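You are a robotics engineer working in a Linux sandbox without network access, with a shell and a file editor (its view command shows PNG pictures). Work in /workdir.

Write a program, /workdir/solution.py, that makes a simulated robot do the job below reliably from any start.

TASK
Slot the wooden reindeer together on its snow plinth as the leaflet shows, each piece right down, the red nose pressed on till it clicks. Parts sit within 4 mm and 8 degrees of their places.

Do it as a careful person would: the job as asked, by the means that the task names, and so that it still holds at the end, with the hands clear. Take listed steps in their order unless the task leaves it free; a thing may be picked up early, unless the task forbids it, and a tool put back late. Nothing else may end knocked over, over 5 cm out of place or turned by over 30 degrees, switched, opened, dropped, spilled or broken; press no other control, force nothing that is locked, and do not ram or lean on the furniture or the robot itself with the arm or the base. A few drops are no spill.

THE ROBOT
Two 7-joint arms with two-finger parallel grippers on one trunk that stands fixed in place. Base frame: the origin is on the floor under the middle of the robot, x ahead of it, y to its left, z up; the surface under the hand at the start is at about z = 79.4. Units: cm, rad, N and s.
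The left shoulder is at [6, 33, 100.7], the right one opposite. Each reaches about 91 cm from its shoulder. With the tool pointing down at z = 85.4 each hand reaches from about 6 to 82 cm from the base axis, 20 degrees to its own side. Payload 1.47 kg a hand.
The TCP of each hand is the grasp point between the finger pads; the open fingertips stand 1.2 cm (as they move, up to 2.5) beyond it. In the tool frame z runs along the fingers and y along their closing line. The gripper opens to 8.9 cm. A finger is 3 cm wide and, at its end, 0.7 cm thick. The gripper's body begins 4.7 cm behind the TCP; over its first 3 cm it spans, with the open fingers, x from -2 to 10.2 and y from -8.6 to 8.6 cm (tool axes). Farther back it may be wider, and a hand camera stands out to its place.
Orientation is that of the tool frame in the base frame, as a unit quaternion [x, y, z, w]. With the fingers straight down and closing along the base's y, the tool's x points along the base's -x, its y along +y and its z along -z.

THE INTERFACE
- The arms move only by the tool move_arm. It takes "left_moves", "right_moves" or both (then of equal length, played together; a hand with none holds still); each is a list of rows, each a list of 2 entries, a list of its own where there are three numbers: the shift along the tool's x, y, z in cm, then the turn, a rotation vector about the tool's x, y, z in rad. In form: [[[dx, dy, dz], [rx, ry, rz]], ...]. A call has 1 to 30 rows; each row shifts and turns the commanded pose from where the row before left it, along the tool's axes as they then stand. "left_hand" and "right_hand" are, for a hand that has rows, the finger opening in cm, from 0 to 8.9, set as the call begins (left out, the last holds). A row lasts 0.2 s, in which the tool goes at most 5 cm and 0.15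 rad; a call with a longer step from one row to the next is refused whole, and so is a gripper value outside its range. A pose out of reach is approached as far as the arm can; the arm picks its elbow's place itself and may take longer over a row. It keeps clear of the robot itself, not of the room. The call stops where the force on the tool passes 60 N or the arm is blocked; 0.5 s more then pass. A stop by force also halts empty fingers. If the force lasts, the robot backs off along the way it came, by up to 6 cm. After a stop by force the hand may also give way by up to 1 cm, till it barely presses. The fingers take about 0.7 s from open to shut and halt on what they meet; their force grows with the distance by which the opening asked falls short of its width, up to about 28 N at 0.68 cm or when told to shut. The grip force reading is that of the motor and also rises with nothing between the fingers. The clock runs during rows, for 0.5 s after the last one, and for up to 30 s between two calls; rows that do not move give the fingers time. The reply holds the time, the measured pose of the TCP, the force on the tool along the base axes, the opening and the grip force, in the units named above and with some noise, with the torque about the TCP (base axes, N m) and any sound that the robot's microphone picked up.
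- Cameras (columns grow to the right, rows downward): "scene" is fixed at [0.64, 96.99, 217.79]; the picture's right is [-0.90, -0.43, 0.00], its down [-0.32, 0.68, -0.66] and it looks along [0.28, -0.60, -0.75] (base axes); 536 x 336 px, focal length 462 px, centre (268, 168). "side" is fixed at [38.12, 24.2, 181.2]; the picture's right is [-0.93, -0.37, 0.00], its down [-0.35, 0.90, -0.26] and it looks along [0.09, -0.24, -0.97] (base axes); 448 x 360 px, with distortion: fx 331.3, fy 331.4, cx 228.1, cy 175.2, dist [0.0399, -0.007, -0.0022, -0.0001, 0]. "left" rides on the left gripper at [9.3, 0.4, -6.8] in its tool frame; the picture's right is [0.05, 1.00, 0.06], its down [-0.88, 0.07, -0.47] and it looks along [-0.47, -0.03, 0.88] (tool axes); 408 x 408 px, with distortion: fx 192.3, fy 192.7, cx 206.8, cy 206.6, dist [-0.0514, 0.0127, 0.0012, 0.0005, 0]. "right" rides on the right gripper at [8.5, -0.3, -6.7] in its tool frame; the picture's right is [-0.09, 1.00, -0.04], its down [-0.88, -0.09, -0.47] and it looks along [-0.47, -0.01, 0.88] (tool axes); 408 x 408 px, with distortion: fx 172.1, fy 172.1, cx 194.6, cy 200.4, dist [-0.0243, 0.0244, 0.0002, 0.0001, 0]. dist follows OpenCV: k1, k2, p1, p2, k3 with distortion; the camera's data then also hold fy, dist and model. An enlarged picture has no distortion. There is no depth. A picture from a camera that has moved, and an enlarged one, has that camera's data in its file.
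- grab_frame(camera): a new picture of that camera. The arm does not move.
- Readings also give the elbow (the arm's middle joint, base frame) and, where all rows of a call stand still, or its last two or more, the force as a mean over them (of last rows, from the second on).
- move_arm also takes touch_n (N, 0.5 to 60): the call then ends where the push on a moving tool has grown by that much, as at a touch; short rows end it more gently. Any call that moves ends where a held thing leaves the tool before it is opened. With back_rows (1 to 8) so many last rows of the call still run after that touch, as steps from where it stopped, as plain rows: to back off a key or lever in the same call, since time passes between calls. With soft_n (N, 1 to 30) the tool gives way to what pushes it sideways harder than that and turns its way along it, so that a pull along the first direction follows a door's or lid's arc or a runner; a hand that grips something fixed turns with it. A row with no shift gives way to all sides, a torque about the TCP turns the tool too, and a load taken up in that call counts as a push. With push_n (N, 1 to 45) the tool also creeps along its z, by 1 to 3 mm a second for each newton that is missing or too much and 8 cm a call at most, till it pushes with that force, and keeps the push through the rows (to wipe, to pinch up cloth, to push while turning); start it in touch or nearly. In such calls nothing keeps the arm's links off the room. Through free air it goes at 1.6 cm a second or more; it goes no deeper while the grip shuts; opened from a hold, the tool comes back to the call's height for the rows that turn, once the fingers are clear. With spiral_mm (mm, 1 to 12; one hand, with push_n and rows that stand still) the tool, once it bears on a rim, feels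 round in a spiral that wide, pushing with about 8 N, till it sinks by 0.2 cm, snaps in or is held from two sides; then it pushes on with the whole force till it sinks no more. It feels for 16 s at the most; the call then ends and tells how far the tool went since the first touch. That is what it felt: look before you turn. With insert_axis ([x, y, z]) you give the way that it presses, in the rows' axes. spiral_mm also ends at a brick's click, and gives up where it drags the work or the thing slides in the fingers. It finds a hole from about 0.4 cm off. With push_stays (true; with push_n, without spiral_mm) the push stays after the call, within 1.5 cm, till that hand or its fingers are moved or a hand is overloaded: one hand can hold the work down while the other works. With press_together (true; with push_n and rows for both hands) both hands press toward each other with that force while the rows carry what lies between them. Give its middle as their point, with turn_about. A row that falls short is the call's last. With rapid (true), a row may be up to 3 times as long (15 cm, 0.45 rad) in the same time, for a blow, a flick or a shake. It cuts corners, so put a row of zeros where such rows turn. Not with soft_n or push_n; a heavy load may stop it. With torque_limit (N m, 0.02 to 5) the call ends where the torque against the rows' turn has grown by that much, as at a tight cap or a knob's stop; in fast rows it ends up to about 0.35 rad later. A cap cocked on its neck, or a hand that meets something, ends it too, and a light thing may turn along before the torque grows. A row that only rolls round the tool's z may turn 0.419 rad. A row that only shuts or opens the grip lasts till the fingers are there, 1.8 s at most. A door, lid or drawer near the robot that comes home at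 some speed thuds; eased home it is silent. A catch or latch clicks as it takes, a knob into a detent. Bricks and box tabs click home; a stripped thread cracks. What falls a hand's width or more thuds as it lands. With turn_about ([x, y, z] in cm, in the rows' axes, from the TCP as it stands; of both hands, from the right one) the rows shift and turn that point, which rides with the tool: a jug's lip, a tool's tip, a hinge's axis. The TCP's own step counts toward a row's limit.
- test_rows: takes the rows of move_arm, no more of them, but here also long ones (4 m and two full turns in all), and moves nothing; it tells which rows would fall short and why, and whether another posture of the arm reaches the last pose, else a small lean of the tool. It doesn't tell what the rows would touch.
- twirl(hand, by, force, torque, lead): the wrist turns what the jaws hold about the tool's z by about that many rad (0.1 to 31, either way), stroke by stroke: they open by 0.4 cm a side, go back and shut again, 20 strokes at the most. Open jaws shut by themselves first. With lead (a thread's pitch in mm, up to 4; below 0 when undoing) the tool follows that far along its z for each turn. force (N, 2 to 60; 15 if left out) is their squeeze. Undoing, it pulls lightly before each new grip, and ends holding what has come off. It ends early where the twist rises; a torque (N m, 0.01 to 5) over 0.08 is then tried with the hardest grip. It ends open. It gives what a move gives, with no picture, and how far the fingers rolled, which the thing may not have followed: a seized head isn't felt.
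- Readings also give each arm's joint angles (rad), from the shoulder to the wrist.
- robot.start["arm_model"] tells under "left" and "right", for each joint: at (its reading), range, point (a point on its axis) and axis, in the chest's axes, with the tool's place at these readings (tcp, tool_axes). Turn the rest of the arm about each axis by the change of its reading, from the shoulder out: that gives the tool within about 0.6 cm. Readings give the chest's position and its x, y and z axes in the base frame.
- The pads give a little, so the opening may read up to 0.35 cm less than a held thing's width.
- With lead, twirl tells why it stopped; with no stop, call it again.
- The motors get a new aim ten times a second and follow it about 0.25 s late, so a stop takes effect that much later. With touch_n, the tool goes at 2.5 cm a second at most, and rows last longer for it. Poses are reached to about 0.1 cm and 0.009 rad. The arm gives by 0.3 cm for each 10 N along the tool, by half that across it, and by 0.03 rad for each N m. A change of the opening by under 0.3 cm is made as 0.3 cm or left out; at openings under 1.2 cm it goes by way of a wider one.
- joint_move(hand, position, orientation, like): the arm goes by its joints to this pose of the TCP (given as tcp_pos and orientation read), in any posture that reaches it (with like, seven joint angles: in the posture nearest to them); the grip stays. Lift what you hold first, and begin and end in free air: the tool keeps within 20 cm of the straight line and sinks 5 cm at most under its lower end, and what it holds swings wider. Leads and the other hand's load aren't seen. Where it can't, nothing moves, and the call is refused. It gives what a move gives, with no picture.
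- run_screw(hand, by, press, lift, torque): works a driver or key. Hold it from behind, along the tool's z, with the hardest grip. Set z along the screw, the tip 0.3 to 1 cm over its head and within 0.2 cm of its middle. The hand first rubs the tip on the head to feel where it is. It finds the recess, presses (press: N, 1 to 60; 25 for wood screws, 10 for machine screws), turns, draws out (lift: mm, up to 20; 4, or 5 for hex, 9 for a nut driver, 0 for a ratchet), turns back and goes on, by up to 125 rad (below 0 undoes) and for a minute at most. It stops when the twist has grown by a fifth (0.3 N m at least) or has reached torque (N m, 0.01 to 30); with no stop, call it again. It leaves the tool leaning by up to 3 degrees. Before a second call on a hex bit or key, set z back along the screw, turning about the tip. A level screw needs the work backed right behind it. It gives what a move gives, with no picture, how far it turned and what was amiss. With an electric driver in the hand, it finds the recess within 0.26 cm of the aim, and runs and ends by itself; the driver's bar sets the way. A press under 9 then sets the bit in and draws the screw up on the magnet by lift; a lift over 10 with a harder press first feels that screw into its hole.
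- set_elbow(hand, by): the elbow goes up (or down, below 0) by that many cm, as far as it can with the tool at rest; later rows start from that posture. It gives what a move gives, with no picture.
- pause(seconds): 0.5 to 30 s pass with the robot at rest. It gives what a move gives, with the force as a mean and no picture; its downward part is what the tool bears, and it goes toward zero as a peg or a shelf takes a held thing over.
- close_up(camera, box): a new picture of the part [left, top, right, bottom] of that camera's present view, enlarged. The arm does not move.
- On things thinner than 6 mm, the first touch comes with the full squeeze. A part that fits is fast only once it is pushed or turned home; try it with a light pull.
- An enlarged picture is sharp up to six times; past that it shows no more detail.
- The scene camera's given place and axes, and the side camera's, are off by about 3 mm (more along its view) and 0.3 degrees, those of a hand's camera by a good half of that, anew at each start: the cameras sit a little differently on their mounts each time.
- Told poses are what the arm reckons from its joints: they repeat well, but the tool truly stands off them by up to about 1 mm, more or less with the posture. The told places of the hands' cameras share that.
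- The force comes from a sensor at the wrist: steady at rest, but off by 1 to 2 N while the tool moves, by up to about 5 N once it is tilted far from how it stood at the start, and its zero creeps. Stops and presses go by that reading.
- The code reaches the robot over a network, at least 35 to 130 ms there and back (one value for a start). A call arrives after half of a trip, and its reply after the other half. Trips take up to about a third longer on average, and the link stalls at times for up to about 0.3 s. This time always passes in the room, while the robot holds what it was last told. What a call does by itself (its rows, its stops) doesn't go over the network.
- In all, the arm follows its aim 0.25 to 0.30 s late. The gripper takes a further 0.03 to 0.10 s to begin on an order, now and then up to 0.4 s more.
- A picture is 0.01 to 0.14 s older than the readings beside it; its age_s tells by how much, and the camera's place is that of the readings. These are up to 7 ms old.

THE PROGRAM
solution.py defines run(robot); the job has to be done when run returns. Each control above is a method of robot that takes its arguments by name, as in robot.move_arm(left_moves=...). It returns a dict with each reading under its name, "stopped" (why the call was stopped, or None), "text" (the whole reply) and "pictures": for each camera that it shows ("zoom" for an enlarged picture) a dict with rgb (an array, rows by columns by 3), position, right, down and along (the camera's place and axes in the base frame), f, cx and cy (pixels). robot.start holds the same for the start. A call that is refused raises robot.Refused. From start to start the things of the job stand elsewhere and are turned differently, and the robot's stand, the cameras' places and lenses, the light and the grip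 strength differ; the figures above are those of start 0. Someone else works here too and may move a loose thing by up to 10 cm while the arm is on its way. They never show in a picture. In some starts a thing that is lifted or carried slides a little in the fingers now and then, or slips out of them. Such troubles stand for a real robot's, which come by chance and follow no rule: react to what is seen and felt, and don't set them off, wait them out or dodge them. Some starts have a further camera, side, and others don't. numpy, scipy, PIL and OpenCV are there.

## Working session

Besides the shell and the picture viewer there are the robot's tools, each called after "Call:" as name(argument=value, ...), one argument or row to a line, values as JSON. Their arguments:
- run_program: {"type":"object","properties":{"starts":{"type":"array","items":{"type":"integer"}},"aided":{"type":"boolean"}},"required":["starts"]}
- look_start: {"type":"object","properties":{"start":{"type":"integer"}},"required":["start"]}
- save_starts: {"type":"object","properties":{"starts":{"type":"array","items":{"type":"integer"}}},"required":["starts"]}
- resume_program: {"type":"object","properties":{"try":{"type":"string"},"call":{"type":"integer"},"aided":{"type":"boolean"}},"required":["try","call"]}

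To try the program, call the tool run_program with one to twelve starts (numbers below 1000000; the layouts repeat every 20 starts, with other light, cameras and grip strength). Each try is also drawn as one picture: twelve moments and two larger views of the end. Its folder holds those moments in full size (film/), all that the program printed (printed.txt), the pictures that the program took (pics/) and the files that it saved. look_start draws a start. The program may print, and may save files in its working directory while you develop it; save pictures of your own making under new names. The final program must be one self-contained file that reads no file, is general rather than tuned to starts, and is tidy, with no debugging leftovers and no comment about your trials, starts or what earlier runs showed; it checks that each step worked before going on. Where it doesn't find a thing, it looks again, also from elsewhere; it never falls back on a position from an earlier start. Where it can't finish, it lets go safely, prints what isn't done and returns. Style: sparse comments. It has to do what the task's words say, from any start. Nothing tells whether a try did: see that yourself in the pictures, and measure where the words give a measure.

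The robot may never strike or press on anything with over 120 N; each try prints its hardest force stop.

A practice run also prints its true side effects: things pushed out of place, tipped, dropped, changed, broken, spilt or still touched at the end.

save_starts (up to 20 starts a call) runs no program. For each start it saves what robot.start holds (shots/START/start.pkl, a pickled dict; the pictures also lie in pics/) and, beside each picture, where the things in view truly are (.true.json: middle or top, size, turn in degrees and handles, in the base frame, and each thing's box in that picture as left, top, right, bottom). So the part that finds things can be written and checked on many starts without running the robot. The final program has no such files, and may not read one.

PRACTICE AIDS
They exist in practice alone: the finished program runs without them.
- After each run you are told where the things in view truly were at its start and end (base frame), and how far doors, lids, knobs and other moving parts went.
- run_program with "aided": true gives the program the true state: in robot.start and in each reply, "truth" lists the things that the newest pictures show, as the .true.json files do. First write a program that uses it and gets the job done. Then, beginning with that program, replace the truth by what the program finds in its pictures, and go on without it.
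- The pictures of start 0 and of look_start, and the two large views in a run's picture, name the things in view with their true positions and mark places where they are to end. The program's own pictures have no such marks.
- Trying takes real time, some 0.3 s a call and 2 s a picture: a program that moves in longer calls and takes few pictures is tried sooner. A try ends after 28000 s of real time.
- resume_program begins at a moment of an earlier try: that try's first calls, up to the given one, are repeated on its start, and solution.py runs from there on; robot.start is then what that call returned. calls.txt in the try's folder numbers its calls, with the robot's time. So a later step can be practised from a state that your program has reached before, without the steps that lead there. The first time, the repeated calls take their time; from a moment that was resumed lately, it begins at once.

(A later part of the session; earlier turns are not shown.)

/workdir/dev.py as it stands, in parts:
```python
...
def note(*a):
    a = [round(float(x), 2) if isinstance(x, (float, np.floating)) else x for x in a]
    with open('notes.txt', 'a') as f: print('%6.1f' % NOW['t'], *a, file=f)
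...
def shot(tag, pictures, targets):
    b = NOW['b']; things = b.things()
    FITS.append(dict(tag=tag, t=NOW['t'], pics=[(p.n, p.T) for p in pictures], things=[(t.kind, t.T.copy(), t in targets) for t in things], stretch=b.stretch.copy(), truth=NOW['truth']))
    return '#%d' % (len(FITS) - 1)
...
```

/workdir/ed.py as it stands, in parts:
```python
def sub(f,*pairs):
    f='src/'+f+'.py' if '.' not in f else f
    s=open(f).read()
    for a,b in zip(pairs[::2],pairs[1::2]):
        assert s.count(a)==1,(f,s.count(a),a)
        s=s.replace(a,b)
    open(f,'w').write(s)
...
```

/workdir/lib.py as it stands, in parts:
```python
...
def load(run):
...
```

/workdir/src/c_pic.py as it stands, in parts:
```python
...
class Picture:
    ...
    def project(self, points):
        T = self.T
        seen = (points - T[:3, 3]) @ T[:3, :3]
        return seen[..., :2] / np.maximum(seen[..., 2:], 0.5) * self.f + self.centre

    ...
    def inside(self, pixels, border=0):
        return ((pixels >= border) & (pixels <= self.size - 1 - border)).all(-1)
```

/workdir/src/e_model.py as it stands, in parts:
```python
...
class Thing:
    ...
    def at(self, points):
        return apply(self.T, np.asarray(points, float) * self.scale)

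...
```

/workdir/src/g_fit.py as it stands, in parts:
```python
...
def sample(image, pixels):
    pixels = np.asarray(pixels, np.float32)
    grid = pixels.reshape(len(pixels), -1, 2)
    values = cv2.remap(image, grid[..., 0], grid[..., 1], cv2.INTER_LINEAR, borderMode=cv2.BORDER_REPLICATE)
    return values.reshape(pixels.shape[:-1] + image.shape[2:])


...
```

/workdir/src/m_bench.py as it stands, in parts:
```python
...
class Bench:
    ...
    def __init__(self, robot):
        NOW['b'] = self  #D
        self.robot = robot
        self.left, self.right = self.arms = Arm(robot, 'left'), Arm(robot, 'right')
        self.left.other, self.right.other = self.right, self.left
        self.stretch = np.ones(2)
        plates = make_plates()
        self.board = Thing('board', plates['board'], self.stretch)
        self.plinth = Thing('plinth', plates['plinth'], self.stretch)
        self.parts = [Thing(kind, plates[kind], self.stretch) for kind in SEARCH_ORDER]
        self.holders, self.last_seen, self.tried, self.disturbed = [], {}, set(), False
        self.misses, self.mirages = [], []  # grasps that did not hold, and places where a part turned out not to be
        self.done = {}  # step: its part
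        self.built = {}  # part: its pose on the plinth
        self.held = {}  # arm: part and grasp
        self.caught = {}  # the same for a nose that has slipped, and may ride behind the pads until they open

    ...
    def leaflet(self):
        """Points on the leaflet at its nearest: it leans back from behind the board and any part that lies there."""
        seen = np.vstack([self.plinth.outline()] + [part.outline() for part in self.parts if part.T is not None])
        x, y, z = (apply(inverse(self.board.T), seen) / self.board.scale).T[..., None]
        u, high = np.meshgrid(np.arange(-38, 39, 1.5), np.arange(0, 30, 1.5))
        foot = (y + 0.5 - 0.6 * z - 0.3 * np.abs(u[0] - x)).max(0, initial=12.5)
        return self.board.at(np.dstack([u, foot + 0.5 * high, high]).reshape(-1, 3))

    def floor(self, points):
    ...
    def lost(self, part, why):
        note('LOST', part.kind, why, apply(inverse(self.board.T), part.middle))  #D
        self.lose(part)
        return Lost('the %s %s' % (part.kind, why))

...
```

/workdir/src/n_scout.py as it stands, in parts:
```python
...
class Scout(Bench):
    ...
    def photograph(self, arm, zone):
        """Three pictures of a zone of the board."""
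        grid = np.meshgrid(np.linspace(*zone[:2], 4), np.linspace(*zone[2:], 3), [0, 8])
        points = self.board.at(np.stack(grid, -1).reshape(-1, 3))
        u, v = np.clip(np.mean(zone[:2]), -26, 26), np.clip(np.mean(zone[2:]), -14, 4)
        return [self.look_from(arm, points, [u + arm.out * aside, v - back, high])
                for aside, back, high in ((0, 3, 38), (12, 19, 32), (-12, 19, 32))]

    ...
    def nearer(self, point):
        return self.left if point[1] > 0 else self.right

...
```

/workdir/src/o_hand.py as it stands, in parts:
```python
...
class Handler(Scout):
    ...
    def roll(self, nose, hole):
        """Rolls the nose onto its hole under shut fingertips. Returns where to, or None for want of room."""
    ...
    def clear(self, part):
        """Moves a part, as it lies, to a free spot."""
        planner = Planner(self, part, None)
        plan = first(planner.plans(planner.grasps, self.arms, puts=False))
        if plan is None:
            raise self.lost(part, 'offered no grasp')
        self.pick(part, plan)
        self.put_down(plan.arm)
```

```bash
cd /workdir && cat src/p_build.py; cat t26.py x_drop.py
```

```text
# ---------------------------------------------------------------- building

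class Builder(Handler):
    def supports(self, step):
        kind = 'legs' if step.kind == 'body' else 'body'
        below = [self.done[earlier] for earlier in STEPS if earlier in self.done and earlier.kind == kind]
        return [self.plinth] if step.kind == 'legs' else below

    @property
    def undone(self):
        return [step for step in STEPS if step not in self.done]

    def tick_off(self, step, part, T):
        self.done[step], self.built[part] = part, inverse(self.plinth.T) @ T

    def seat(self, step):
        """Where a step's part belongs, going by the latest sight of what bears it."""
        supports = self.supports(step)
        if step.kind != 'body':
            return pose(supports[0].at([step.x, 0, step.z]), supports[0].T[:3, :3] @ rot(UP * np.pi / 2))
        front, back = (legs.at([0, 0, step.z + 3]) for legs in supports)
        ahead = unit((front - back) * [1, 1, 0])
        up = sum(legs.T[:3, 2] for legs in supports)
        up = unit(up - ahead * (up @ ahead))
        return pose((front + back) / 2 - up * 3 * self.stretch[1], pointing(up, ahead))

    def seats(self, step, grasp):
        """The ways round in which a part fits. On the snout the fingers have to close across the body."""
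        turn = np.arctan2(-grasp.hand[1, 1], grasp.hand[0, 1]) if step.kind == 'nose' else 0.0
        seat = self.seat(step)
        return [seat @ pose(R=rot(UP * (turn + more))) for more in (0.0, np.pi)[:1 + (step.kind != 'body')]]

    def misfit(self, step, part):
        """How far a part is from its seat: sideways, upward, and the angle."""
        seat = self.seat(step)
        x, y, z = apply(inverse(seat), part.at(UP * step.entry / 2)) - UP * step.entry / 2 * self.stretch[1]
        if step.kind == 'nose':
            return np.hypot(x, y), z, 0.0
        return np.hypot(x, y), z, min(apart(T, part.T)[1] for T in self.seats(step, None))

    def sits(self, step, part):
        aside, up, angle = self.misfit(step, part)
        note('SEATED', step.name, aside, up, np.degrees(angle))  #D
        return aside < 0.3 and up < 0.22 and angle < 0.11

    def joint(self, step):
        """Points round the place where a step's part meets its support."""
        long = 7.5 if step.kind == 'body' else 3.2
        corners = np.meshgrid([-long, long], [-2, 2], [step.entry - 2, step.entry + 5])
        return apply(self.seat(step), np.stack(corners, -1).reshape(-1, 3))

    def fit_supports(self, step, pictures):
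        """Follows the reindeer, which slides easily, and then the pieces that bear this step's part."""
        supports, whole = self.supports(step), [self.plinth, *self.built]
        self.set_plinth(self.plinth.T)
        olds = [s.T for s in supports]  #D
        cameras = [place_knob(pictures[0], 0.05), place_knob(pictures[1], 0.08)]
        fit(pictures, supports, self.things(), [pose_knob(whole, [0.3, 0.3, 0, 0, 0, 0.02])] + cameras,
            (0.6, 0.4, 0.25))
        spread = [0.1, 0.1, 0, 0, 0, 0.01] if step.kind == 'legs' else [0.1, 0.1, 0.08, 0.012, 0.004, 0.006]
        traces = fit(pictures, supports, self.things(), [pose_knob([s], spread) for s in supports] + cameras,
                     (0.25, 0.12, 0.07))
        note('  support', shot('support', pictures, supports), [(t.count, round(float(agreement([t])), 2)) for t in traces], [six(o, s.T) for o, s in zip(olds, supports)], pictures[1].offset)  #D
        return agreement(traces) > 0.6

    def measure(self, arm, step, part):
        """Fits a part and its support to both hands' pictures. Tells for each whether the pictures agree."""
        points = np.vstack([self.joint(step), part.T[:3, 3] + 2 * spiral(6)])
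        pictures = [hand.look(points, 1.5) for hand in (arm, arm.other)]
        support = self.fit_supports(step, pictures)
        if arm in self.held:
            return support, self.fit_load(arm, pictures)
        scope = [1.2, 1.2, 1.2, 0, 0, 0] if part.kind == 'nose' else [0.7, 0.7, 2.4, 0.16, 0.2, 0.16]
        return support, self.fit_piece(part, pictures, pose(part.middle, part.T[:3, :3]), scope)

    def observe(self, arm, step, part):
        """Measures, looking again from elsewhere while the pictures leave doubt."""
        if not arm.other.watching:
            self.watch(arm.other, self.joint(step), [arm.q])
        for sides in ((0.35, 0.6), (1.2, 1.0), (0.0, 0.8), None):
            support, piece = self.measure(arm, step, part)
            if support and piece:
                return
            if sides:
                self.watch(arm.other, self.joint(step), [arm.q], sides + (0.8, 0.5))
                if not support:
                    self.refind_plinth([hand.look() for hand in self.arms])
        raise Trouble('the %s and the seat could not both be seen' % step.name)

    def see_in_place(self, arm, step, part):
        try:
            self.observe(arm, step, part)
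        except Trouble:
            self.built.pop(self.done.pop(step, None), None)
            raise self.lost(part, 'could not be seen in place') from None

    def aim(self, step, plan, height, nudge=(0, 0)):
        """The pose of the held part at this height over its seat."""
        seat = self.seats(step, self.held[plan.arm][1])[plan.goal]
        return seat @ pose([0, nudge[0], height * self.stretch[1]], rot(UP * nudge[1]))

    def line_up(self, step, part, plan, nudge):
        """Brings the part just over its seat by sight."""
        arm = plan.arm

        def hand(above):
            return self.aim(step, plan, step.entry + above, nudge) @ self.held[arm][1].hand

        for _ in range(4):
            self.observe(arm, step, part)
            distance, angle = apart(arm.T, hand(0.7))
            if distance < 0.25 and angle < 0.03:
                break
            if distance > 4.5 or angle > 0.25:
                self.reach(arm, arm.chain.eased(hand(2.0), 0.06))
            else:
                self.go(arm, hand(0.7), step=1.0, turn=0.06, rest=2)
        if apart(arm.T, hand(0.7))[1] > 0.008:
            self.go(arm, hand(0.55), step=0.15, touch_n=2.5)

    def lower(self, step, part, plan, nudge):
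        """Lowers the part by feel, aiming afresh before each narrow place. Tells whether it went in."""
        def sink(height, force, aside=nudge):
            # the wrist turns only in coarse steps, so the foot of the part is aimed by shifting alone
            way = self.aim(step, plan, height, aside)[:3, 3] - part.T[:3, 3]
            self.go(plan.arm, shifted(plan.arm.T, way), step=0.25 if force > 3 else 0.15, touch_n=force)
            return self.misfit(step, part)[1] / self.stretch[1]

        stops = [(step.entry + 0.35, 2.5), (step.entry + 0.15, 2.5)]
        if step.mesh < step.entry:
            stops += [(step.mesh + 0.4, 4), (step.mesh + 0.2, 4)]
        for height, force in stops + [(0.2, 2.0) if step.kind == 'nose' else (-0.4, 4)]:
            up = sink(height, force)
            if up > height + 0.45:
                break
        if step.kind != 'nose' and 0.2 < up < step.mesh - 0.1:
            sink(-0.4, 9, (0, 0))
            # under that push it may have given way in the fingers
            self.observe(plan.arm, step, part)
        note('down', np.array(self.misfit(step, part)), six(self.aim(step, plan, 0), part.T))  #D
        aside, up, angle = self.misfit(step, part)
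        return up < step.mesh - 0.42 and aside < 0.6 and angle < 0.25

    def insert(self, step, part, plan):
        arm = plan.arm
        self.check_plinth(arm.other)
        self.reach(arm, arm.chain.eased(self.aim(step, plan, step.entry + 3.5) @ self.held[arm][1].hand, 0.09))
        for nudge in NUDGES:
            self.line_up(step, part, plan, nudge)
            if self.lower(step, part, plan, nudge):
                return
            self.go(arm, shifted(arm.T, UP * (step.entry + 1.2 - self.misfit(step, part)[1])), step=0.6, rest=2)
        raise Trouble('the %s did not go in' % step.name)

    def fingertips_on(self, point, arms, others=()):
        """An arm and a pose that set shut fingertips on a point of the reindeer from above."""
        points = self.obstacles()
        points = points[points[:, 2] > point[2] + 0.3]

        def terms(arm, T, cost):
            yield cost + 0.3 * (arm is not arms[0]) + 0.1 * apart(arm.T, T)[1]
            yield 2 * self.effort(arm, T, 6.0, 0.0) if room(T, 0.0, UP, points) > 0.1 else np.inf
            yield np.inf if others and self.gap(arm, arm.chain.posture(T)[0], others) < 0 else 0.0

        candidates = []
        for arm, turn, tilt in product(arms, np.arange(4) * np.pi / 2, (0.0, 0.1, 0.2, 0.4)):
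            for lean in (0.0, -0.3, 0.3):
                R = self.plinth.T[:3, :3] @ rot([tilt, lean, 0]) @ pointing(-UP, heading(turn))
                T = pose(point - fingertip(0) * R[:, 2], R)
                candidates.append(((arm, T), terms(arm, T, 2 * tilt + 6 * abs(lean) + 0.5 * abs(np.cos(turn)))))
        best = first(cheapest(candidates))
        if best is None:
            raise Trouble('no hand can press there')
        return best

    @property
    def rump(self):
        return self.supports(STEPS[-1])[0].at([-LEG_X, 0, BACK_HIGH])

    def press(self, step, part, arm):
        """Pushes a piece right down with shut fingertips."""
        up, bodies = self.misfit(step, part)[1], self.supports(STEPS[-1])
        # legs that already bear the body are pressed through its back
        T = bodies[0].T @ pose([step.x / 2 * self.stretch[0], 0, 0]) if step.kind == 'legs' and bodies else part.T
        points = apply(inverse(T), np.vstack([thing.cloud() for thing in {part, *self.built}]))
        top = points[np.linalg.norm(points[:, :2], axis=1) < 1.2, 2].max()
        arm, T = self.fingertips_on(apply(T, UP * top), [arm, arm.other])
        self.reach(arm, shifted(T, 2 * UP), 0.0)
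        arm.move(shifted(T, -UP * (up + 0.7)), step=0.2, touch_n=18)
        arm.move(shifted(arm.T, 5 * UP), step=1.5)
        part.T = shifted(part.T, -UP * up / 2)
        self.watch(arm.other, self.joint(step), [arm.q])
        return arm

    def click_nose(self, part, clicks):
        """Presses the nose home while the other hand holds the rump down against the leverage."""
        presser, helper = self.right, self.left
        presser.busy = helper.busy = False
        top = self.fingertips_on(part.middle + UP * NOSE_RADIUS * self.stretch[1], [presser])[1]
        rump = self.fingertips_on(self.rump, [helper], [presser.chain.posture(top)[0]])[1]
        self.reach(presser, shifted(top, 2 * UP), 0.0)
        presser.busy = True
        self.reach(helper, shifted(rump, 2 * UP), 0.0)
        helper.move(shifted(rump, -0.4 * UP), step=0.2, touch_n=2.5)
        rump = helper.T
        helper.push(rump, 12, push_stays=True)
        presser.move(shifted(top, -0.4 * UP), step=0.2, touch_n=3)
        top = presser.T
        for force in (6, 10, 14, 18, 22, 26, 30, 34, 38, 42, 45, 45):
            if self.clicks > clicks:
                break
            helper.push(rump, max(12, force), push_stays=True)
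            presser.push(top, force)
            note('nose', force, presser.force, helper.force, presser.T[:3, 3] - top[:3, 3], helper.T[:3, 3] - rump[:3, 3])  #D
        for arm in (presser, helper):
            arm.move(shifted(arm.T, 5 * UP), step=0.4)
        self.watch(helper, self.joint(STEPS[3]), [presser.q])
        return self.clicks > clicks

    @property
    def clicks(self):
        return self.left.clicks + self.right.clicks

    def take(self, step, part, plan):
        """Sets the other hand to watch the seat, out of the way, and takes the part."""
        arm, grasp = plan.arm, plan.grasp
        pick, put = (T @ grasp.hand for T in (part.T, self.seats(step, grasp)[plan.goal]))
        route = [arm.chain.posture(arm.chain.eased(T, CANT))[0] for T in (pick, put)]
        route += arm.chain.postures(raised(pick, put[2, 3] + 8), shifted(put, 8 * UP), 4)
        self.watch(arm.other, self.joint(step), route)
        self.pick(part, plan, self.unjammed(step, part))

    def unjammed(self, step, part):
        """The pose that frees a part that is stuck askew in its seat, or None if it lies elsewhere."""
        aside, up, angle = self.misfit(step, part)
        if step.kind == 'nose' or aside > 1 or angle > 0.4 or not -0.5 < up < step.entry:
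            return None
        seat = min(self.seats(step, None), key=lambda T: apart(T, part.T)[1])
        return shifted(seat, UP * (up + LEG_X * angle + 0.2))

    def fetch(self, step):
        """Gets a part for this step into a hand, in a grasp that suits its seat."""
        if all(part.T is None for part in self.loose if part.kind == step.kind) or self.disturbed:
            self.search(step.kind)
        parts = [part for part in self.loose if part.kind == step.kind and part.T is not None]
        # one that has fallen onto the plinth is in the way of its twin
        parts = [part for part in parts if self.floor(part.cloud()).max() > self.level] or parts
        planners = []
        for part in sorted(parts, key=lambda part: np.linalg.norm(part.middle - self.plinth.middle)):
            if step.kind == 'nose':
                self.stand_nose(part, part in self.tried)
            self.settle(part)
            planners.append(Planner(self, part, lambda grasp: self.seats(step, grasp)))
        for planner in planners:
            plan = planner.direct()
            if plan is not None:
                self.take(step, planner.part, plan)
                return planner.part, plan
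        for planner in planners if step.kind != 'nose' else ():
            passing = planner.passing()
            if passing is not None:
                self.pass_over(planner.part, *passing)
                return planner.part, passing[1]
        self.clear(parts[0])
        raise Trouble('no grasp suits the %s' % step.name)

    def attempt(self, step):
        part, plan = self.fetch(step)
        arm, clicks = plan.arm, self.clicks
        arm.busy = True
        self.tried.add(part)
        try:
            self.insert(step, part, plan)
            self.release(arm)
        except Lost:
            if np.linalg.norm((self.last_seen[step.kind].middle - self.seat(step)[:3, 3])[:2]) > 5:
                raise
            # it may have fallen into its seat
            part.T = self.seat(step)
            arm.move(shifted(arm.T, 5 * UP), rest=2)
            self.watch(arm.other, self.joint(step), [arm.q])
        self.see_in_place(arm, step, part)
        if step.kind == 'nose':
            if self.misfit(step, part)[0] > 0.35 or not any(self.click_nose(part, clicks) for _ in range(2)):
                raise Trouble('the nose did not click')
            arm = self.right
            self.tick_off(step, part, self.seat(step))
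            self.observe(arm, step, part)
        self.press_home(step, part, arm)

    def press_home(self, step, part, arm):
        """Presses a measured part until it is seen to sit right, and counts it as built."""
        for presses in range(3):
            if self.sits(step, part):
                self.tick_off(step, part, part.T)
                return
            if presses < 2 and step.kind != 'nose' and self.misfit(step, part)[0] < 0.6:
                arm.busy = False
                arm = self.press(step, part, arm)
                self.observe(arm, step, part)
        raise Trouble('the %s did not sit right' % step.name)

    def watch_whole(self):
        for arm in self.arms:
            self.watch(arm, np.vstack([part.outline() for part in self.built]))

    def review(self, steps):
        """Looks over steps that are done, presses down what has risen and strikes off what has come out."""
        self.watch_whole()
        for step, part in [(step, self.done[step]) for step in steps if step in self.done]:
            seen = all(self.measure(self.right, step, part))
            fine = self.sits(step, part) if seen else any(part in self.supports(other) for other in self.done)
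            if not fine:
                self.watch(self.left, self.joint(step), [self.right.q], (0.35, 0.6, 0.8))
                self.see_in_place(self.right, step, part)
                self.press_home(step, part, self.right)
                self.watch_whole()

    def free_hands(self):
        for arm in self.arms:
            arm.busy = False
        while self.caught:
            self.held.update([self.caught.popitem()])
        for arm in list(self.held):
            with suppress(Trouble):
                self.put_down(arm)

    def assemble(self):
        """Takes the steps in their order and ends with a look over them all. What goes wrong is tried again."""
        setbacks = Counter()
        while True:
            step = next(iter(self.undone), None)
            try:
                if step is None:
                    self.review(STEPS)
                    return
                if setbacks[step] and self.done:
                    self.review(STEPS[:3])
                self.attempt(step)
                self.left.failures = self.right.failures = 0
            except Trouble as trouble:
                note('TROUBLE', trouble)  #D
                setbacks[step] += 1
                if setbacks[step] == (TRIES if step else 3) or isinstance(trouble, Gone):
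                    raise
                print('Trying again: %s.' % trouble)
            finally:
                self.free_hands()


def run(robot):
    builder = Builder(robot)
    try:
        builder.survey()
        builder.assemble()
        print('The reindeer is built.')
    except Trouble as trouble:
        undone = [step.name for step in builder.undone] or ['the last check']
        print('Not done: %s (%s).' % (', '.join(undone), trouble))
    if builder.board.T is not None:
        builder.free_hands()
        for arm in builder.arms:
            with suppress(Trouble):
                builder.park(arm)


from t25 import *
def sweep(pictures, board, leans=(0.5,)):
    u, high = (v.ravel() for v in np.meshgrid(np.arange(-14, 14, 0.6), np.arange(1, 15, 0.6)))
    prints = []
    for p in pictures:
        light = np.log(p.smooth.mean(2) + 20)
        prints.append(cv2.GaussianBlur(light, (0, 0), p.f / 120) - cv2.GaussianBlur(light, (0, 0), p.f / 30))
    feet = np.arange(10, 26, 0.25); res=[]
    for lean, skew in product(leans, np.arange(-0.4, 0.41, 0.04)):
        points = board.at(np.dstack(np.broadcast_arrays(u, feet[:, None] + skew * u + lean * high, high)))
        views = []
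        for p, image in zip(pictures, prints):
            pixels = p.project(points)
            views.append(np.clip(sample(image, pixels), -0.15, 0.15) * p.inside(pixels))
        score = sum((a * b).sum(1) for a, b in zip(views, views[1:] + views[:1])) / (sum((a * a).sum(1) for a in views) + 1)
        res += [(s, f, skew, lean) for s, f in zip(score, feet)]
    res=np.array(res);b=res[res[:,0].argmax()]
    return b, res[np.abs(res[:,1]+7*res[:,3]-b[1]-7*b[3])>2,0].max()
if __name__=='__main__':
  for run in [r[5:] for g in('058*','059*','061*') for r in sorted(glob.glob('runs/'+g))]:
    d,P=load(run);l=leaf(run)
    lv=lambda T:pose(T[:3,3],pointing(UP,T[:3,0]))
    ks=[k for k,F in enumerate(d['fits']) if F['tag']=='survey']
    F,pics,th,tg=scene(d,P,ks[0]);board=Thing('board',PL['board'],F['stretch'],lv(th[0].T))
    c=apply(inverse(board.T),l['centre']);a=np.radians((l['yaw']-np.degrees(np.arctan2(board.T[1,0],board.T[0,0]))+90)%180-90)
    foot=(c[1]-l['size'][1]/2/np.cos(a)-c[0]*np.tan(a))/F['stretch'][0]
    pts=board.at([[x,foot+3,6] for x in range(-12,13,3)]);best=(0,None)
    for k,G in enumerate(d['fits']):
        if G['tag']=='search':
            pp=scene(d,P,k)[1];n=np.mean([p.inside(p.project(pts)).mean() for p in pp])
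            if n>best[0]:best=(n,pp)
    if best[0]>.5: print(run,'true %.1f %.2f'%(foot,np.tan(a)),'vis %.2f'%best[0],*sweep(best[1],board,(.4,.5,.6,.7)),round(time.process_time()))

_play = Arm.play
DROP = dict(rng=None, n=0)
def play(self, rows, opening=None, **options):
    b = NOW['b']
    if DROP['rng'] is None: DROP['rng'] = np.random.default_rng(int(self.lens['rgb'].sum()))
    if self in b.held and len(b.held) == 1 and opening is None and not options and DROP['n'] < 4:
        for i, row in enumerate(rows):
            if np.linalg.norm(row[0]) > 0.6 and DROP['rng'].random() < 0.016:
                if i: _play(self, rows[:i])
                DROP['n'] += 1; note('DROP', b.held[self][0].kind)
                _play(self, rows[i:i + 2], min(self.width + 0.5, OPEN))
                return _play(self, [STILL] * 2, 0.0)
    return _play(self, rows, opening, **options)
Arm.play = play
```

```bash
cd /workdir && cat src/c_pic.py src/h_search.py; cat t25.py; cat ed.py; cat n.sh ev.sh
```

```text
# ---------------------------------------------------------------- pictures

def camera_pose(data):
    return pose(data['position'], pointing(np.array(data['along']), np.array(data['right'])))


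class Picture:
    """An undistorted picture and where it was taken from."""

    def __init__(self, data, arm=None):
        self.f, self.centre = data['f'], np.array([data['cx'], data['cy']]) - 0.5
        self.rgb = np.ascontiguousarray(data['rgb'], np.uint8)
        if data.get('dist') is not None:
            K = np.array([[self.f, 0, self.centre[0]], [0, self.f, self.centre[1]], [0, 0, 1]])
            lens = K.copy()
            lens[1, 1] = data.get('fy', self.f)
            self.rgb = cv2.undistort(self.rgb, lens, np.array(data['dist'], float), None, K)
        self.size = np.array(self.rgb.shape[1::-1])
        self.smooth = cv2.GaussianBlur(self.rgb.astype(np.float32), (0, 0), 0.6)
        self.told, self.offset = camera_pose(data), np.zeros(3)
        self.arm = arm
        self.hands = [(a.T.copy(), a.width) for a in (arm, arm.other)] if arm else []

    @property
    def T(self):
        return shifted(self.told @ self.arm.correction if self.arm else self.told, self.offset)

    def project(self, points):
        T = self.T
        seen = (points - T[:3, 3]) @ T[:3, :3]
        return seen[..., :2] / np.maximum(seen[..., 2:], 0.5) * self.f + self.centre

    def rays(self, pixels):
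        pixels = (np.asarray(pixels, float) - self.centre) / self.f
        return np.concatenate([pixels, np.ones_like(pixels[..., :1])], -1) @ self.T[:3, :3].T

    def on_level(self, pixels, z):
        rays, eye = self.rays(pixels), self.T[:3, 3]
        return eye + rays * (z - eye[2]) / np.minimum(rays[..., 2:], -1e-3)

    def inside(self, pixels, border=0):
        return ((pixels >= border) & (pixels <= self.size - 1 - border)).all(-1)


# ---------------------------------------------------------------- searching for parts

PAIRS = np.triu_indices(3)


def silhouette(picture, thing, mask):
    points = thing.outline()
    if ((points - picture.T[:3, 3]) @ picture.T[:3, 2]).min() > 1:
        for polygon in thing.plate.shadows(np.round(picture.project(points)).astype(np.int32)):
            cv2.fillPoly(mask, [polygon], 1)


class Evidence:
    """What the pixels of a picture look like against the board, and how its edges run in the board's axes."""

    def __init__(self, picture, board):
        self.picture = picture
        u, v = np.meshgrid(np.arange(*BOARD[:2], 0.5), np.arange(*BOARD[2:], 0.5))
        pixels = picture.project(board.at(np.c_[u.ravel(), v.ravel(), 0 * u.ravel()]))
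        pixels = pixels[picture.inside(pixels)]
        soft = cv2.GaussianBlur(picture.smooth, (0, 0), 0.6)
        colours = tint(soft)
        ground = sample(colours, pixels) if len(pixels) > 50 else colours.reshape(-1, 3)
        light, red, yellow = np.moveaxis(colours - np.median(ground, axis=0), 2, 0)
        self.red = ramp(red - 0.5 * np.abs(yellow), 0.35, 0.6)
        self.dark = ramp(light, -0.3, -0.7) * (1 - self.red)
        self.dark *= 1 - cv2.morphologyEx(self.dark, cv2.MORPH_OPEN, np.ones((int(picture.f / 20),) * 2, np.uint8))
        self.light = ramp(light, 0.15, 0.4)
        self.wood = ramp(red + yellow, 0.15, 0.35) * (1 - self.red)

        gx, gy = (cv2.Sobel(np.log(soft + 25), -1, i, 1 - i) / 8 for i in (1, 0))
        power = (gx * gx + gy * gy).mean(2) + 0.035 ** 2
        c, s = ((v.mean(2) / power)[..., None] for v in (gx * gx - gy * gy, 2 * gx * gy))
        axes = board.T[:3, :3].T @ picture.T[:3, :3]
        grid = np.stack(np.meshgrid(*(np.arange(n) for n in picture.size)), -1)
        a, b = (axes[:, i] - (grid[..., i, None] - picture.centre[i]) / picture.f * axes[:, 2] for i in (0, 1))
        (a1, a2), (b1, b2) = ([w[..., k] for k in PAIRS] for w in (a, b))
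        self.runs = c * (b1 * b2 - a1 * a2) - s * (a1 * b2 + b1 * a2)

        far = picture.T[:3, 3] + 60 * picture.rays(grid[4::8, 4::8])
        # the room's floor, which shows in front of the table, looks much like the parts
        v = apply(inverse(board.T), picture.on_level(grid[4::8, 4::8], board.T[2, 3]))[..., 1] / board.stretch[0]
        brown = cv2.morphologyEx(self.wood, cv2.MORPH_OPEN, np.ones((int(picture.f / 6),) * 2, np.uint8))
        hidden = 1.0 * ((v < BOARD[2] - 8) | (v < BOARD[2] - 2) & (brown[4::8, 4::8] > 0.3))
        for T, opening in picture.hands:
            hidden += hand_hides(T, opening, picture.T[:3, 3], far.reshape(-1, 3)).reshape(hidden.shape)
        self.hidden = cv2.resize(hidden, tuple(picture.size)) > 0.01

    def free(self, known):
        """The pixels that neither a hand nor a known thing accounts for."""
        mask = self.hidden.astype(np.uint8)
        for thing in known:
            silhouette(self.picture, thing, mask)
        return 1 - cv2.dilate(mask, np.ones((3, 3), np.uint8))

    def layers(self, kind, known):
        """Votes for a cut edge, a face and the six terms of an edge's run, then each pixel's weight."""
        face = {'saddle': self.red, 'tail': 0.5 - 0.5 * self.red, 'antlers': 0.5 + 0.3 * self.wood,
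                'plinth': self.light}.get(kind, self.wood)
        votes = np.dstack([self.dark, np.maximum(face, 0.5 * self.dark) - 0.5, self.runs, np.ones_like(face)])
        votes = cv2.GaussianBlur((votes * self.free(known)[..., None]).astype(np.float32), (0, 0), 1.0)
        return [np.ascontiguousarray(v) for v in np.split(votes, 3, axis=2)]


class Scan:
    """Votes of several pictures, level by level over a zone of the board, for where one part is."""

    CELL, GRADES = 0.25, 50

    def __init__(self, part, evidence, known, board, zone):
        self.part, self.board, self.levels = part, board, {}
        self.layers = [(e.picture, e.layers(part.kind, known)) for e in evidence]
        self.low = np.array(zone[::2]) * board.stretch[0]
        self.size = np.ceil((np.array(zone[1::2]) * board.stretch[0] - self.low) / self.CELL).astype(int)
        self.pad = int(0.6 * np.linalg.norm(part.plate.high - part.plate.low) / self.CELL) + 2

    def votes(self, level):
        if level not in self.levels:
            total, corner = 0, [*(self.low - self.pad * self.CELL), level * self.CELL]
            for picture, layers in self.layers:
                K = np.array([[picture.f, 0, picture.centre[0]], [0, picture.f, picture.centre[1]], [0, 0, 1]])
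                M = inverse(picture.T) @ self.board.T
                H = K @ np.column_stack([M[:3, 0] * self.CELL, M[:3, 1] * self.CELL, apply(M, corner)])
                total += np.dstack([cv2.warpPerspective(layer, H, tuple(self.size + 2 * self.pad),
                                                        flags=cv2.INTER_LINEAR | cv2.WARP_INVERSE_MAP)
                                    for layer in layers])
            votes = np.moveaxis(total[..., :8] / (total[..., 8:] + 0.7), 2, 0)
            self.levels[level] = np.clip(np.round(votes * self.GRADES), -127, 127).astype(np.int8, order='C')
        return self.levels[level]

    def probes(self, A, spins):
        """Points of the part, each with the weights that it gives to the eight votes at each spin."""
        plate, upright = self.part.plate, abs(A[2, 2]) < 0.5
        top = 0.0 if upright else plate.half * np.sign(A[2, 2])
        cut, inner, rim, tangents = (v[::max(1, len(v) // n)] for v, n in (
            (plate.points[plate.normals @ A[2, :2] > 0.45], 30), (plate.inner, 30), (plate.points, 70),
            (plate.tangents, 70)))
        for layer, (points, side) in enumerate(((cut, 0.0), (inner, top))):
            yield from (((*point, side), np.eye(8)[[layer]] / len(points)) for point in points)
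        for i, (point, tangent) in enumerate(zip(rim, unit(tangents @ A[:3, :2].T))):
            runs = spins @ tangent
            terms = runs[:, PAIRS[0]] * runs[:, PAIRS[1]] * (2 - np.eye(3))[PAIRS]
            yield (*point, plate.half * (-1) ** i if upright else top), np.pad(2 / len(rim) * terms, ((0, 0), (2, 0)))

    def poses(self, R, height, count):
        """The likeliest poses, with their scores, of the part tilted by R with its lowest point at this height."""
        plate, rest = self.part.plate, pose(R=R)
        middle = apply(rest @ self.part.shaping, (plate.low + plate.high) / 2)
        rest[:3, 3] = [-middle[0], -middle[1], height - apply(rest @ self.part.shaping, plate.corners)[:, 2].min()]
        A, body = rest @ self.part.shaping, self.part.kind == 'body'
        repeats = 2 if R[2, 2] > 0.99 and not body else 1
        turns = np.radians(np.arange(0, 360 / repeats, 3 if body else 5))
        spins = np.array([rot(UP * turn) for turn in turns])
        scores = np.zeros((len(turns), self.size[1], self.size[0]), np.float32)
        for point, weights in self.probes(A, spins[1::3]):
            place = apply(A, point) / self.CELL
            votes = np.tensordot((weights / self.GRADES).astype(np.float32), self.votes(round(place[2])), 1)
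            for k, (i, j, _) in enumerate(np.round(spins @ place).astype(int) + self.pad):
                scores[k] += votes[k // 3 % len(votes), j:j + self.size[1], i:i + self.size[0]]
        found = []
        for _ in range(count):
            k, j, i = np.unravel_index(scores.argmax(), scores.shape)
            place = [*(self.low + self.CELL * np.array([i, j])), 0]
            found.append((scores[k, j, i], self.board.T @ pose(place, spins[k]) @ rest))
            scores[np.cos((turns - turns[k]) * repeats) > 0.8, max(j - 5, 0):j + 6, max(i - 5, 0):i + 6] = -9
        return found

    def standing(self):
        return self.poses(np.eye(3), 0.0, 5)

    def lying(self):
        heights = np.array([-BOARD_THICK, 0, HOLDER_HIGH / 2, HOLDER_HIGH, PLINTH_HIGH]) * self.board.stretch[1]
        found = [v for R in self.faces() for height in heights for v in self.poses(R, height, 4)]
        return best_of(found, 10) + [v for height in heights[[0, -1]] for v in self.poses(np.eye(3), height, 2)]

    def on_edge(self):
        """Poses in which the part is balanced on a side of its outline's hull."""
        plate = self.part.plate
        hull = cv2.convexHull(plate.loops[0].astype(np.float32))[:, 0]
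        sides = np.roll(hull, -1, 0) - hull
        along, lengths = ((plate.area.mean(0) - hull) * unit(sides)).sum(1), np.linalg.norm(sides, axis=1)
        return best_of([v for x, z in sides[(along > 0) & (along < lengths) & (lengths > 0.8)]
                        for height in (0.0, -BOARD_THICK * self.board.stretch[1])
                        for v in self.poses(rot([0, np.arctan2(z, x), 0]), height, 2)], 8)

    def leaning(self):
        return best_of([v for R in self.faces() for tilt in (0.25, 0.5, 0.8, 1.1, 1.35, 1.57)
                        for way in np.arange(8) * np.pi / 4 for height in (0.0, 1.5)
                        for v in self.poses(rot(tilt * heading(way)) @ R, height, 1)], 24)

    def faces(self):
        return [rot([sign * np.pi / 2, 0, 0]) for sign in (1, -1)[:1 + (self.part.kind == 'body')]]


def best_of(scored, count):
    return sorted(scored, key=lambda v: -v[0])[:count]


def red_balls(evidence, known, radius):
    """Places where red blobs of the nose's size meet in two pictures."""
    rays, places = [], []
    for e in evidence:
        stats, middles = cv2.connectedComponentsWithStats(((e.red > 0.5) * e.free(known)).astype(np.uint8))[2:]
        for area, middle in zip(stats[1:, 4], middles[1:]):
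            ray = e.picture.rays(middle)
            if area > 20:
                rays.append((e.picture.T[:3, 3], unit(ray), np.sqrt(area / np.pi / (ray @ ray) ** 1.5) / e.picture.f))
    for i, a in enumerate(rays):
        for b in rays[:i]:
            if np.linalg.norm(a[0] - b[0]) < 4:
                continue
            lengths = np.linalg.lstsq(np.c_[a[1], -b[1]], b[0] - a[0], rcond=None)[0]
            ends = [v[0] + v[1] * length for v, length in zip((a, b), lengths)]
            sizes = lengths * [a[2], b[2]] / radius
            if np.linalg.norm(ends[0] - ends[1]) < 0.7 and sizes.min() > 0.55 and sizes.max() < 1.35 \
                    and all(np.linalg.norm(ends[0] - place) > 0.5 for place in places):
                places.append(np.mean(ends, 0))
    return places


def spot_hole(nose, pictures):
    """The way that the nose's hole opens, or None if no picture shows its rim, the one sharp ring on the bead."""
    ways, angles = spiral(6000), np.arange(20) * np.pi / 10
    ways = ways[ways[:, 2] > 0.1]
    a = unit(np.cross(ways, [0.3, 1.0, 0.1]))
    ring = a[:, None] * np.cos(angles)[:, None] + np.cross(ways, a)[:, None] * np.sin(angles)[:, None]
    scores, weights = np.zeros(len(ways)), np.full(len(ways), 0.3)
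    for picture in pictures:
        light = np.log(picture.smooth[..., 0] + 10)
        rings = [sample(light, picture.project(nose.middle + (NOSE_FLAT * ways[:, None] + r * ring) * nose.stretch[0]))
                 for r in (0.28, 0.34, 0.4, 0.46, 0.52)]
        sharp = np.percentile(np.subtract(rings[2:], rings[:-2]).max(0), 25, axis=1)
        weight = ramp(ways @ unit(picture.T[:3, 3] - nose.middle), 0.3, 0.6)
        scores += weight * sharp
        weights += weight
    scores /= weights
    note('hole', 100 * scores.max(), 100 * np.median(scores), ways[scores.argmax()], np.degrees(np.arccos(-ways[scores.argmax(), 2])), off(nose), shot('hole', pictures, [nose]))  #D
    return unit(np.maximum(scores - 0.85 * scores.max(), 0) @ ways) if scores.max() > 0.06 else None


from lib import *
import json
def leaf(run):
    d,P=load(run)
    for F in d['fits']:
        for t in F['truth'] or []:
            if 'leaflet' in t['name']: return t
if __name__=='__main__':
  seen=set()
  for f in sorted(glob.glob('shots/*/pics/*.true.json')):
    n=int(f.split('/')[1])%20;J=json.load(open(f));J=J['things'] if isinstance(J,dict) else J
    T={t['name']:t for t in J}
    if n in seen or 'reindeer leaflet' not in T or 'snow plinth' not in T: continue
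    seen.add(n);l,p=T['reindeer leaflet'],T['snow plinth'];y=np.radians(p['yaw'])
    if np.sin(y)>0:y+=np.pi
    print(n,(rot(-UP*y)@(np.array(l['centre'])-p['centre'])).round(1),l['size'],round((l['yaw']-np.degrees(y)+90)%180-90),l['tilt'],round(np.ptp(l['foot_top_z']),1))
def sub(f,*pairs):
    f='src/'+f+'.py' if '.' not in f else f
    s=open(f).read()
    for a,b in zip(pairs[::2],pairs[1::2]):
        assert s.count(a)==1,(f,s.count(a),a)
        s=s.replace(a,b)
    open(f,'w').write(s)
def span(f,a,b,new):
    f='src/'+f+'.py' if '.' not in f else f
    s=open(f).read();i=s.index(a);j=s.index(b,i+1) if b else len(s)
    open(f,'w').write(s[:i]+new+s[j:])
#!/bin/bash
# n.sh run [width] [from time]: compact notes
grep -v -E " view | found [a-z]+ [0-9]|^ +(File|try|if|for|raise|~|\^|[a-z_, ]+=|self)|Traceback" runs/$1/notes.txt | awk -v t=${3:-0} '$1+0>=t || $1+0==0' | sed -E "s/array//g; s/ +/ /g; s/'//g; s/\[ /[/g; s/ \]/]/g; s/-0\. /0 /g; s/ 0\. / 0 /g; s/([ [(-])0\./\1./g; s/stopped in row/row/; s/[(),]//g; s/\[-?\.? ?0? 0 -?\.\] \[-?\.? ?0? 0 -?\.\] //" | cut -c1-${2:-200}
#!/bin/bash
# ev.sh run: notable events only
for d in runs/$1; do r=${d#runs/}; echo "== $r"; ./n.sh $r ${2:-150} ${3:-0} | grep -E "END|sweep|search|PLINTH|LOST|TROUBLE|FOUND [^n]|refind|thud|passing|take |blocked|force on|passed|put down|failed|NO VIEW|short|refused|roll |Error|piece .* #[0-9]+ \.[0-5]" | grep -v " test "; done
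```

```bash
cd /workdir && export OMP_NUM_THREADS=1 OPENBLAS_NUM_THREADS=1 && python3 t25.py && python3 - <<'E'
import glob,json,collections
c=collections.Counter()
for f in sorted(glob.glob('shots/*/pics/*.true.json')):
    J=json.load(open(f));J=J['things'] if isinstance(J,dict) else J
    c.update(t['name'] for t in J)
print(c)
E
```

```text
1 [ 5.4 28.7 11.2] [40.9, 18.8, 25.8] -17 0 25.8
10 [ 0.8 27.1 11.3] [41.0, 18.8, 25.9] -4 0 25.8
3 [ 3.4 26.2 11. ] [40.0, 18.3, 25.2] -6 0 25.3
11 [ 2.5 28.2 10.8] [39.3, 18.0, 24.8] -12 0 24.8
12 [-9.2 29.7 12.2] [44.4, 20.3, 28.0] 6 0 28.0
15 [ 1.3 22.3 12.1] [43.9, 20.1, 27.7] -1 0 27.7
18 [ 5.6 23.9 10.9] [39.8, 18.3, 25.2] 3 0 25.2
2 [-8.5 22.3 10.8] [39.3, 18.0, 24.8] 1 0 24.8
5 [-3.1 24.3 11.8] [43.2, 19.8, 27.3] 9 0 27.3
6 [ 7.8 21.8 10.7] [38.9, 17.8, 24.6] 1 0 24.6
7 [-3.5 25.7 11. ] [40.3, 18.5, 25.4] -1 0 25.5
Counter({'pair of legs': 456, 'reindeer rib': 456, 'red saddle': 228, 'white tail': 228, 'pair of ears': 228, 'pair of antlers': 228, 'reindeer body': 228, 'red nose': 228, 'reindeer board': 228, 'snow plinth': 228, 'reindeer leaflet': 88, 'brass candle cup': 44, 'beeswax candle': 24})
```

View /workdir/start0/pics/000_scene.png

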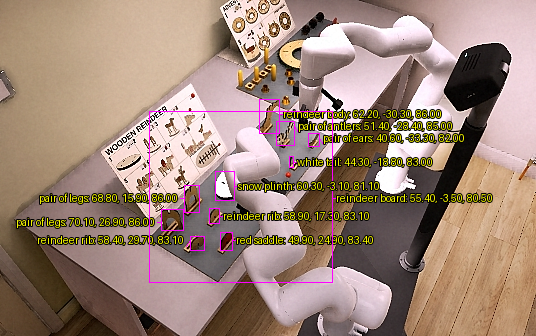

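```bash
cd /workdir && export OMP_NUM_THREADS=1 OPENBLAS_NUM_THREADS=1 && cp -r src src_bak10 && python3 - <<'E'
from ed import *
sub('h_search','''def spot_hole(nose, pictures):''','''def leaflet_foot(pictures, board):
    """Distance and skew of the leaning plane in which the pictures agree about the print; zeros if there is none."""
    u, high = (v.ravel() for v in np.meshgrid(np.arange(-14, 14, 0.6), np.arange(1, 15, 0.6)))
    feet, skews, views = np.arange(10, 26, 0.25), np.arange(-0.4, 0.41, 0.04), []
    v = feet[:, None, None] + skews[:, None] * u + 0.55 * high
    points = board.at(np.stack(np.broadcast_arrays(u, v, high), -1)).reshape(-1, len(u), 3)
    for picture in pictures:
        light, pixels = np.log(picture.smooth.mean(2) + 20), picture.project(points)
        fine, coarse = (cv2.GaussianBlur(light, (0, 0), picture.f / n) for n in (120, 30))
        views.append(np.clip(sample(fine - coarse, pixels), -0.15, 0.15) * picture.inside(pixels))
    scores = (views * np.roll(views, 1, 0)).sum((0, 2)) / (np.square(views).sum((0, 2)) + 1)
    i, j = divmod(scores.argmax(), len(skews))
    note('leaflet', scores.max(), feet[i], skews[j], shot('leaflet', pictures, []))  #D
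    return (feet[i], skews[j]) if scores.max() > 0.3 else (0.0, 0.0)


def spot_hole(nose, pictures):''')
sub('m_bench','''        self.done = {}  # step: its part
''','''        self.leaflet_at = (0.0, 0.0)
        self.done = {}  # step: its part
''','''        return self.board.at(np.dstack([u, foot + 0.5 * high, high]).reshape(-1, 3))
''','''        foot = np.maximum(foot, self.leaflet_at[0] - 1 + self.leaflet_at[1] * u[0] - 0.04 * np.abs(u[0]))
        return self.board.at(np.dstack([u, foot + 0.5 * high, high]).reshape(-1, 3))
''')
sub('o_hand','''        if plan is None:
            raise self.lost(part, 'offered no grasp')
''','''        if plan is None:
            # the leaflet may leave more room than was allowed for
            self.leaflet_at = leaflet_foot(self.photograph(self.nearer(part.middle), LEAFLET_ZONE), self.board)
            raise self.lost(part, 'offered no grasp')
''')
E
grep -n "ZONE" src/e_model.py; grep -n "def sample" -A8 src/*.py; cat dev.py; cat lib.py
```

```text
8:ZONES, MIDDLE_ZONE = [(-36, -14, -16, 9), (4, 37, -20, 8)], (-14, 14, -22, 8)
9:OUTER_ZONES = [(4, 37, 2, 22), (-36, 4, 2, 22), (30, 50, -24, 12), (-52, -30, -24, 12)]
src/g_fit.py:3:def sample(image, pixels):
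src/g_fit.py-4-    pixels = np.asarray(pixels, np.float32)
src/g_fit.py-5-    grid = pixels.reshape(len(pixels), -1, 2)
src/g_fit.py-6-    values = cv2.remap(image, grid[..., 0], grid[..., 1], cv2.INTER_LINEAR, borderMode=cv2.BORDER_REPLICATE)
src/g_fit.py-7-    return values.reshape(pixels.shape[:-1] + image.shape[2:])
src/g_fit.py-8-
src/g_fit.py-9-
src/g_fit.py-10-def ramp(value, zero, one):
src/g_fit.py-11-    return np.clip((value - zero) / (one - zero), 0, 1)


import pickle, time, sys, traceback, faulthandler
faulthandler.enable(open("fault.txt", "w"))
np.set_printoptions(precision=2, suppress=True, linewidth=250)
LOG, FITS, CALLS, NOW = [], [], [], dict(t=0, truth=None, b=None)
def note(*a):
    a = [round(float(x), 2) if isinstance(x, (float, np.floating)) else x for x in a]
    with open('notes.txt', 'a') as f: print('%6.1f' % NOW['t'], *a, file=f)
def heard(arm, control, arguments, reply):
    NOW['t'] = reply['time']; NOW['truth'] = reply.get('truth')
    pl = [np.array(t['centre']) for t in NOW['truth'] or [] if t['name'] == 'snow plinth']
    CALLS.append(dict(t=reply['time'], control=control, side=arm.side, q=arm.q, T=arm.T, oq=arm.other.q, force=arm.force, arguments=arguments, plinth=pl and pl[0], width=arm.width))
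    if pl:
        if NOW.get('pl') is not None and np.linalg.norm(pl[0] - NOW['pl']) > 0.4: note('   PLINTH MOVED', len(CALLS) - 1, arm.side, control, pl[0] - NOW['pl'])
        NOW['pl'] = pl[0]
    extra = [l for l in reply['text'].split('\n') if not l.startswith(('time', 'left_', 'right_', 'chest', 'left joints', 'right joints'))]
    if reply['stopped'] or any(w in reply['text'].lower() for w in ('click', 'thud', 'sound', 'heard')):
        note('   !', arm.side, control, arm.force, ' | '.join(extra).replace('the force on the tool changed by as much as was asked', 'touch').replace("; the commanded pose now lies on the row's line, as far along as the tool got", '')[:300])
def usage():
    import resource
    return 'cpu %d s, %d MB' % (time.process_time(), resource.getrusage(resource.RUSAGE_SELF).ru_maxrss // 1024)
def keep(p):
    p.n = len(LOG); LOG.append(dict(jpg=cv2.imencode('.png', p.rgb)[1], f=p.f, centre=p.centre, told=p.told, side=p.arm.side, hands=p.hands, tag=NOW['t'])); return p
def shot(tag, pictures, targets):
    b = NOW['b']; things = b.things()
    FITS.append(dict(tag=tag, t=NOW['t'], pics=[(p.n, p.T) for p in pictures], things=[(t.kind, t.T.copy(), t in targets) for t in things], stretch=b.stretch.copy(), truth=NOW['truth']))
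    return '#%d' % (len(FITS) - 1)
def dump():
    pickle.dump(dict(fits=FITS, calls=CALLS, log=LOG), open('log.pkl', 'wb'))
def six(A, B):
    D = inverse(A) @ B
    return np.r_[D[:3, 3], np.degrees(rotvec(D))]
NAMES={'legs':'pair of legs','rib':'reindeer rib','saddle':'red saddle','tail':'white tail','ears':'pair of ears','antlers':'pair of antlers','body':'reindeer body','nose':'red nose','plinth':'snow plinth'}
def off(part):
    c = [t for t in NOW['truth'] or [] if t['name'] == NAMES[part.kind]]
    if not c: return ''
    c = min(c, key=lambda t: np.linalg.norm(part.middle - t['centre']))
    return ('true', part.middle - c['centre'], c['tilt'])
def down(yaw, lean=0.0): return pointing(-UP, heading(yaw)) @ rot([0, -lean, 0])
_run = run
def run(robot):
    try: _run(robot)
    except Exception: note(traceback.format_exc()); print(traceback.format_exc().strip().split('\n')[-1][:100])
    finally: note('END', usage()); dump()
import glob,sys
NOW={}
def note(*a): print(*a)
def shot(*a): return ''
for _f in ['a_head','c_pic','b_arm']+sorted(x[4:-3] for x in glob.glob('src/[d-z]_*.py')):
    exec(compile(open(f'src/{_f}.py').read(),f'src/{_f}.py','exec'))
from util import *
import time
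np.set_printoptions(precision=3,suppress=True,linewidth=200)
class FakeArm:
    def __init__(s,side): s.side=side; s.correction=np.eye(4); s.out=1 if side=='left' else -1
def load(run):
    d=pickle.load(open(glob.glob(f'runs/{run}/log.pkl')[0],'rb'))
    arms={s:FakeArm(s) for s in('left','right')};P=[]
    for z in d['log']:
        T=z['told']
        p=Picture(dict(rgb=cv2.imdecode(z['jpg'],1),position=T[:3,3],right=T[:3,0],down=T[:3,1],along=T[:3,2],f=z['f'],cx=z['centre'][0]+.5,cy=z['centre'][1]+.5))
        p.arm=arms.get(z['side']);p.hands=z['hands'];p.tag=z['tag'];p.z=z;P.append(p)
    d['arms']=arms
    return d,P
def save(name,ims,cols=None,scale=1):
    cols=cols or len(ims);rows=[]
    for k in range(0,len(ims),cols):
        r=ims[k:k+cols];H=max(i.shape[0] for i in r)
        rows.append(np.hstack([np.pad(i,((0,H-i.shape[0]),(0,3),(0,0))) for i in r]))
    W=max(r.shape[1] for r in rows)
    im=np.vstack([np.pad(r,((0,3),(0,W-r.shape[1]),(0,0))) for r in rows])[...,::-1]
    if scale!=1: im=cv2.resize(im,None,fx=scale,fy=scale,interpolation=cv2.INTER_AREA)
    cv2.imwrite(name,im)
def draw(p,traces,k=2):
    im=cv2.resize(p.rgb,None,fx=k,fy=k,interpolation=cv2.INTER_CUBIC)
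    for t in traces:
        if t.picture is not p: continue
        px=(t.lines()[0]+.5)*k-.5
        for q,h in zip(px,t.hits()): cv2.circle(im,tuple(np.round(q*16).astype(int)),12,(0,255,0) if h else (255,0,255),-1,cv2.LINE_AA,4)
    return im
NAMES={'legs':'pair of legs','rib':'reindeer rib','saddle':'red saddle','tail':'white tail','ears':'pair of ears','antlers':'pair of antlers','body':'reindeer body','nose':'red nose','plinth':'snow plinth'}
def err(t,T):
    c=min(T[NAMES[t.kind]],key=lambda x:np.linalg.norm(t.middle-x['centre']))
    y=np.degrees(np.arctan2(t.T[1,0],t.T[0,0]))
    return (t.middle-c['centre']).round(2),round(float((y-c['yaw']+90)%180-90),1)
PL=make_plates()
def scene(d,P,k):
    F=d['fits'][k];st=F['stretch'].copy();hs=iter(HOLDERS)
    th=[Thing(kind,holder(next(hs)[2]) if kind=='holder' else PL[kind],st,T.copy()) for kind,T,_ in F['things']]
    tg=[t for t,f in zip(th,F['things']) if f[2]];pics=[]
    for n,T in F['pics']:
        p=P[n];p.arm=None;p.told=T;p.offset=np.zeros(3);pics.append(p)
    return F,pics,th,tg
def overlay(d,P,k,z=1.3):
    F,pics,th,tg=scene(d,P,k);out=[]
    for p in pics:
        tr=[t for t in(Trace(p,x,th) for x in tg) if t.count]
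        for t in tr:t.search(.1)
        im=draw(p,tr,z);cv2.putText(im,'#%d'%k,(3,14),0,.5,(255,255,0),1);out.append(im)
    return out
def rectify(p,O,a,b,xr,yr,ppc=60,gamma=1.0,grid=1.0,polys=()):
    import rect as R_
    T=p.T;c=dict(rgb=p.rgb,position=T[:3,3],right=T[:3,0],down=T[:3,1],along=T[:3,2],f=p.f,cx=p.centre[0]+.5,cy=p.centre[1]+.5)
    return R_.rect(c,O,a,b,xr,yr,ppc,gamma,grid,polys)
def six(A, B):
    D = inverse(A) @ B
    return np.r_[D[:3, 3], np.degrees(rotvec(D))]
def off(p): return ''
```

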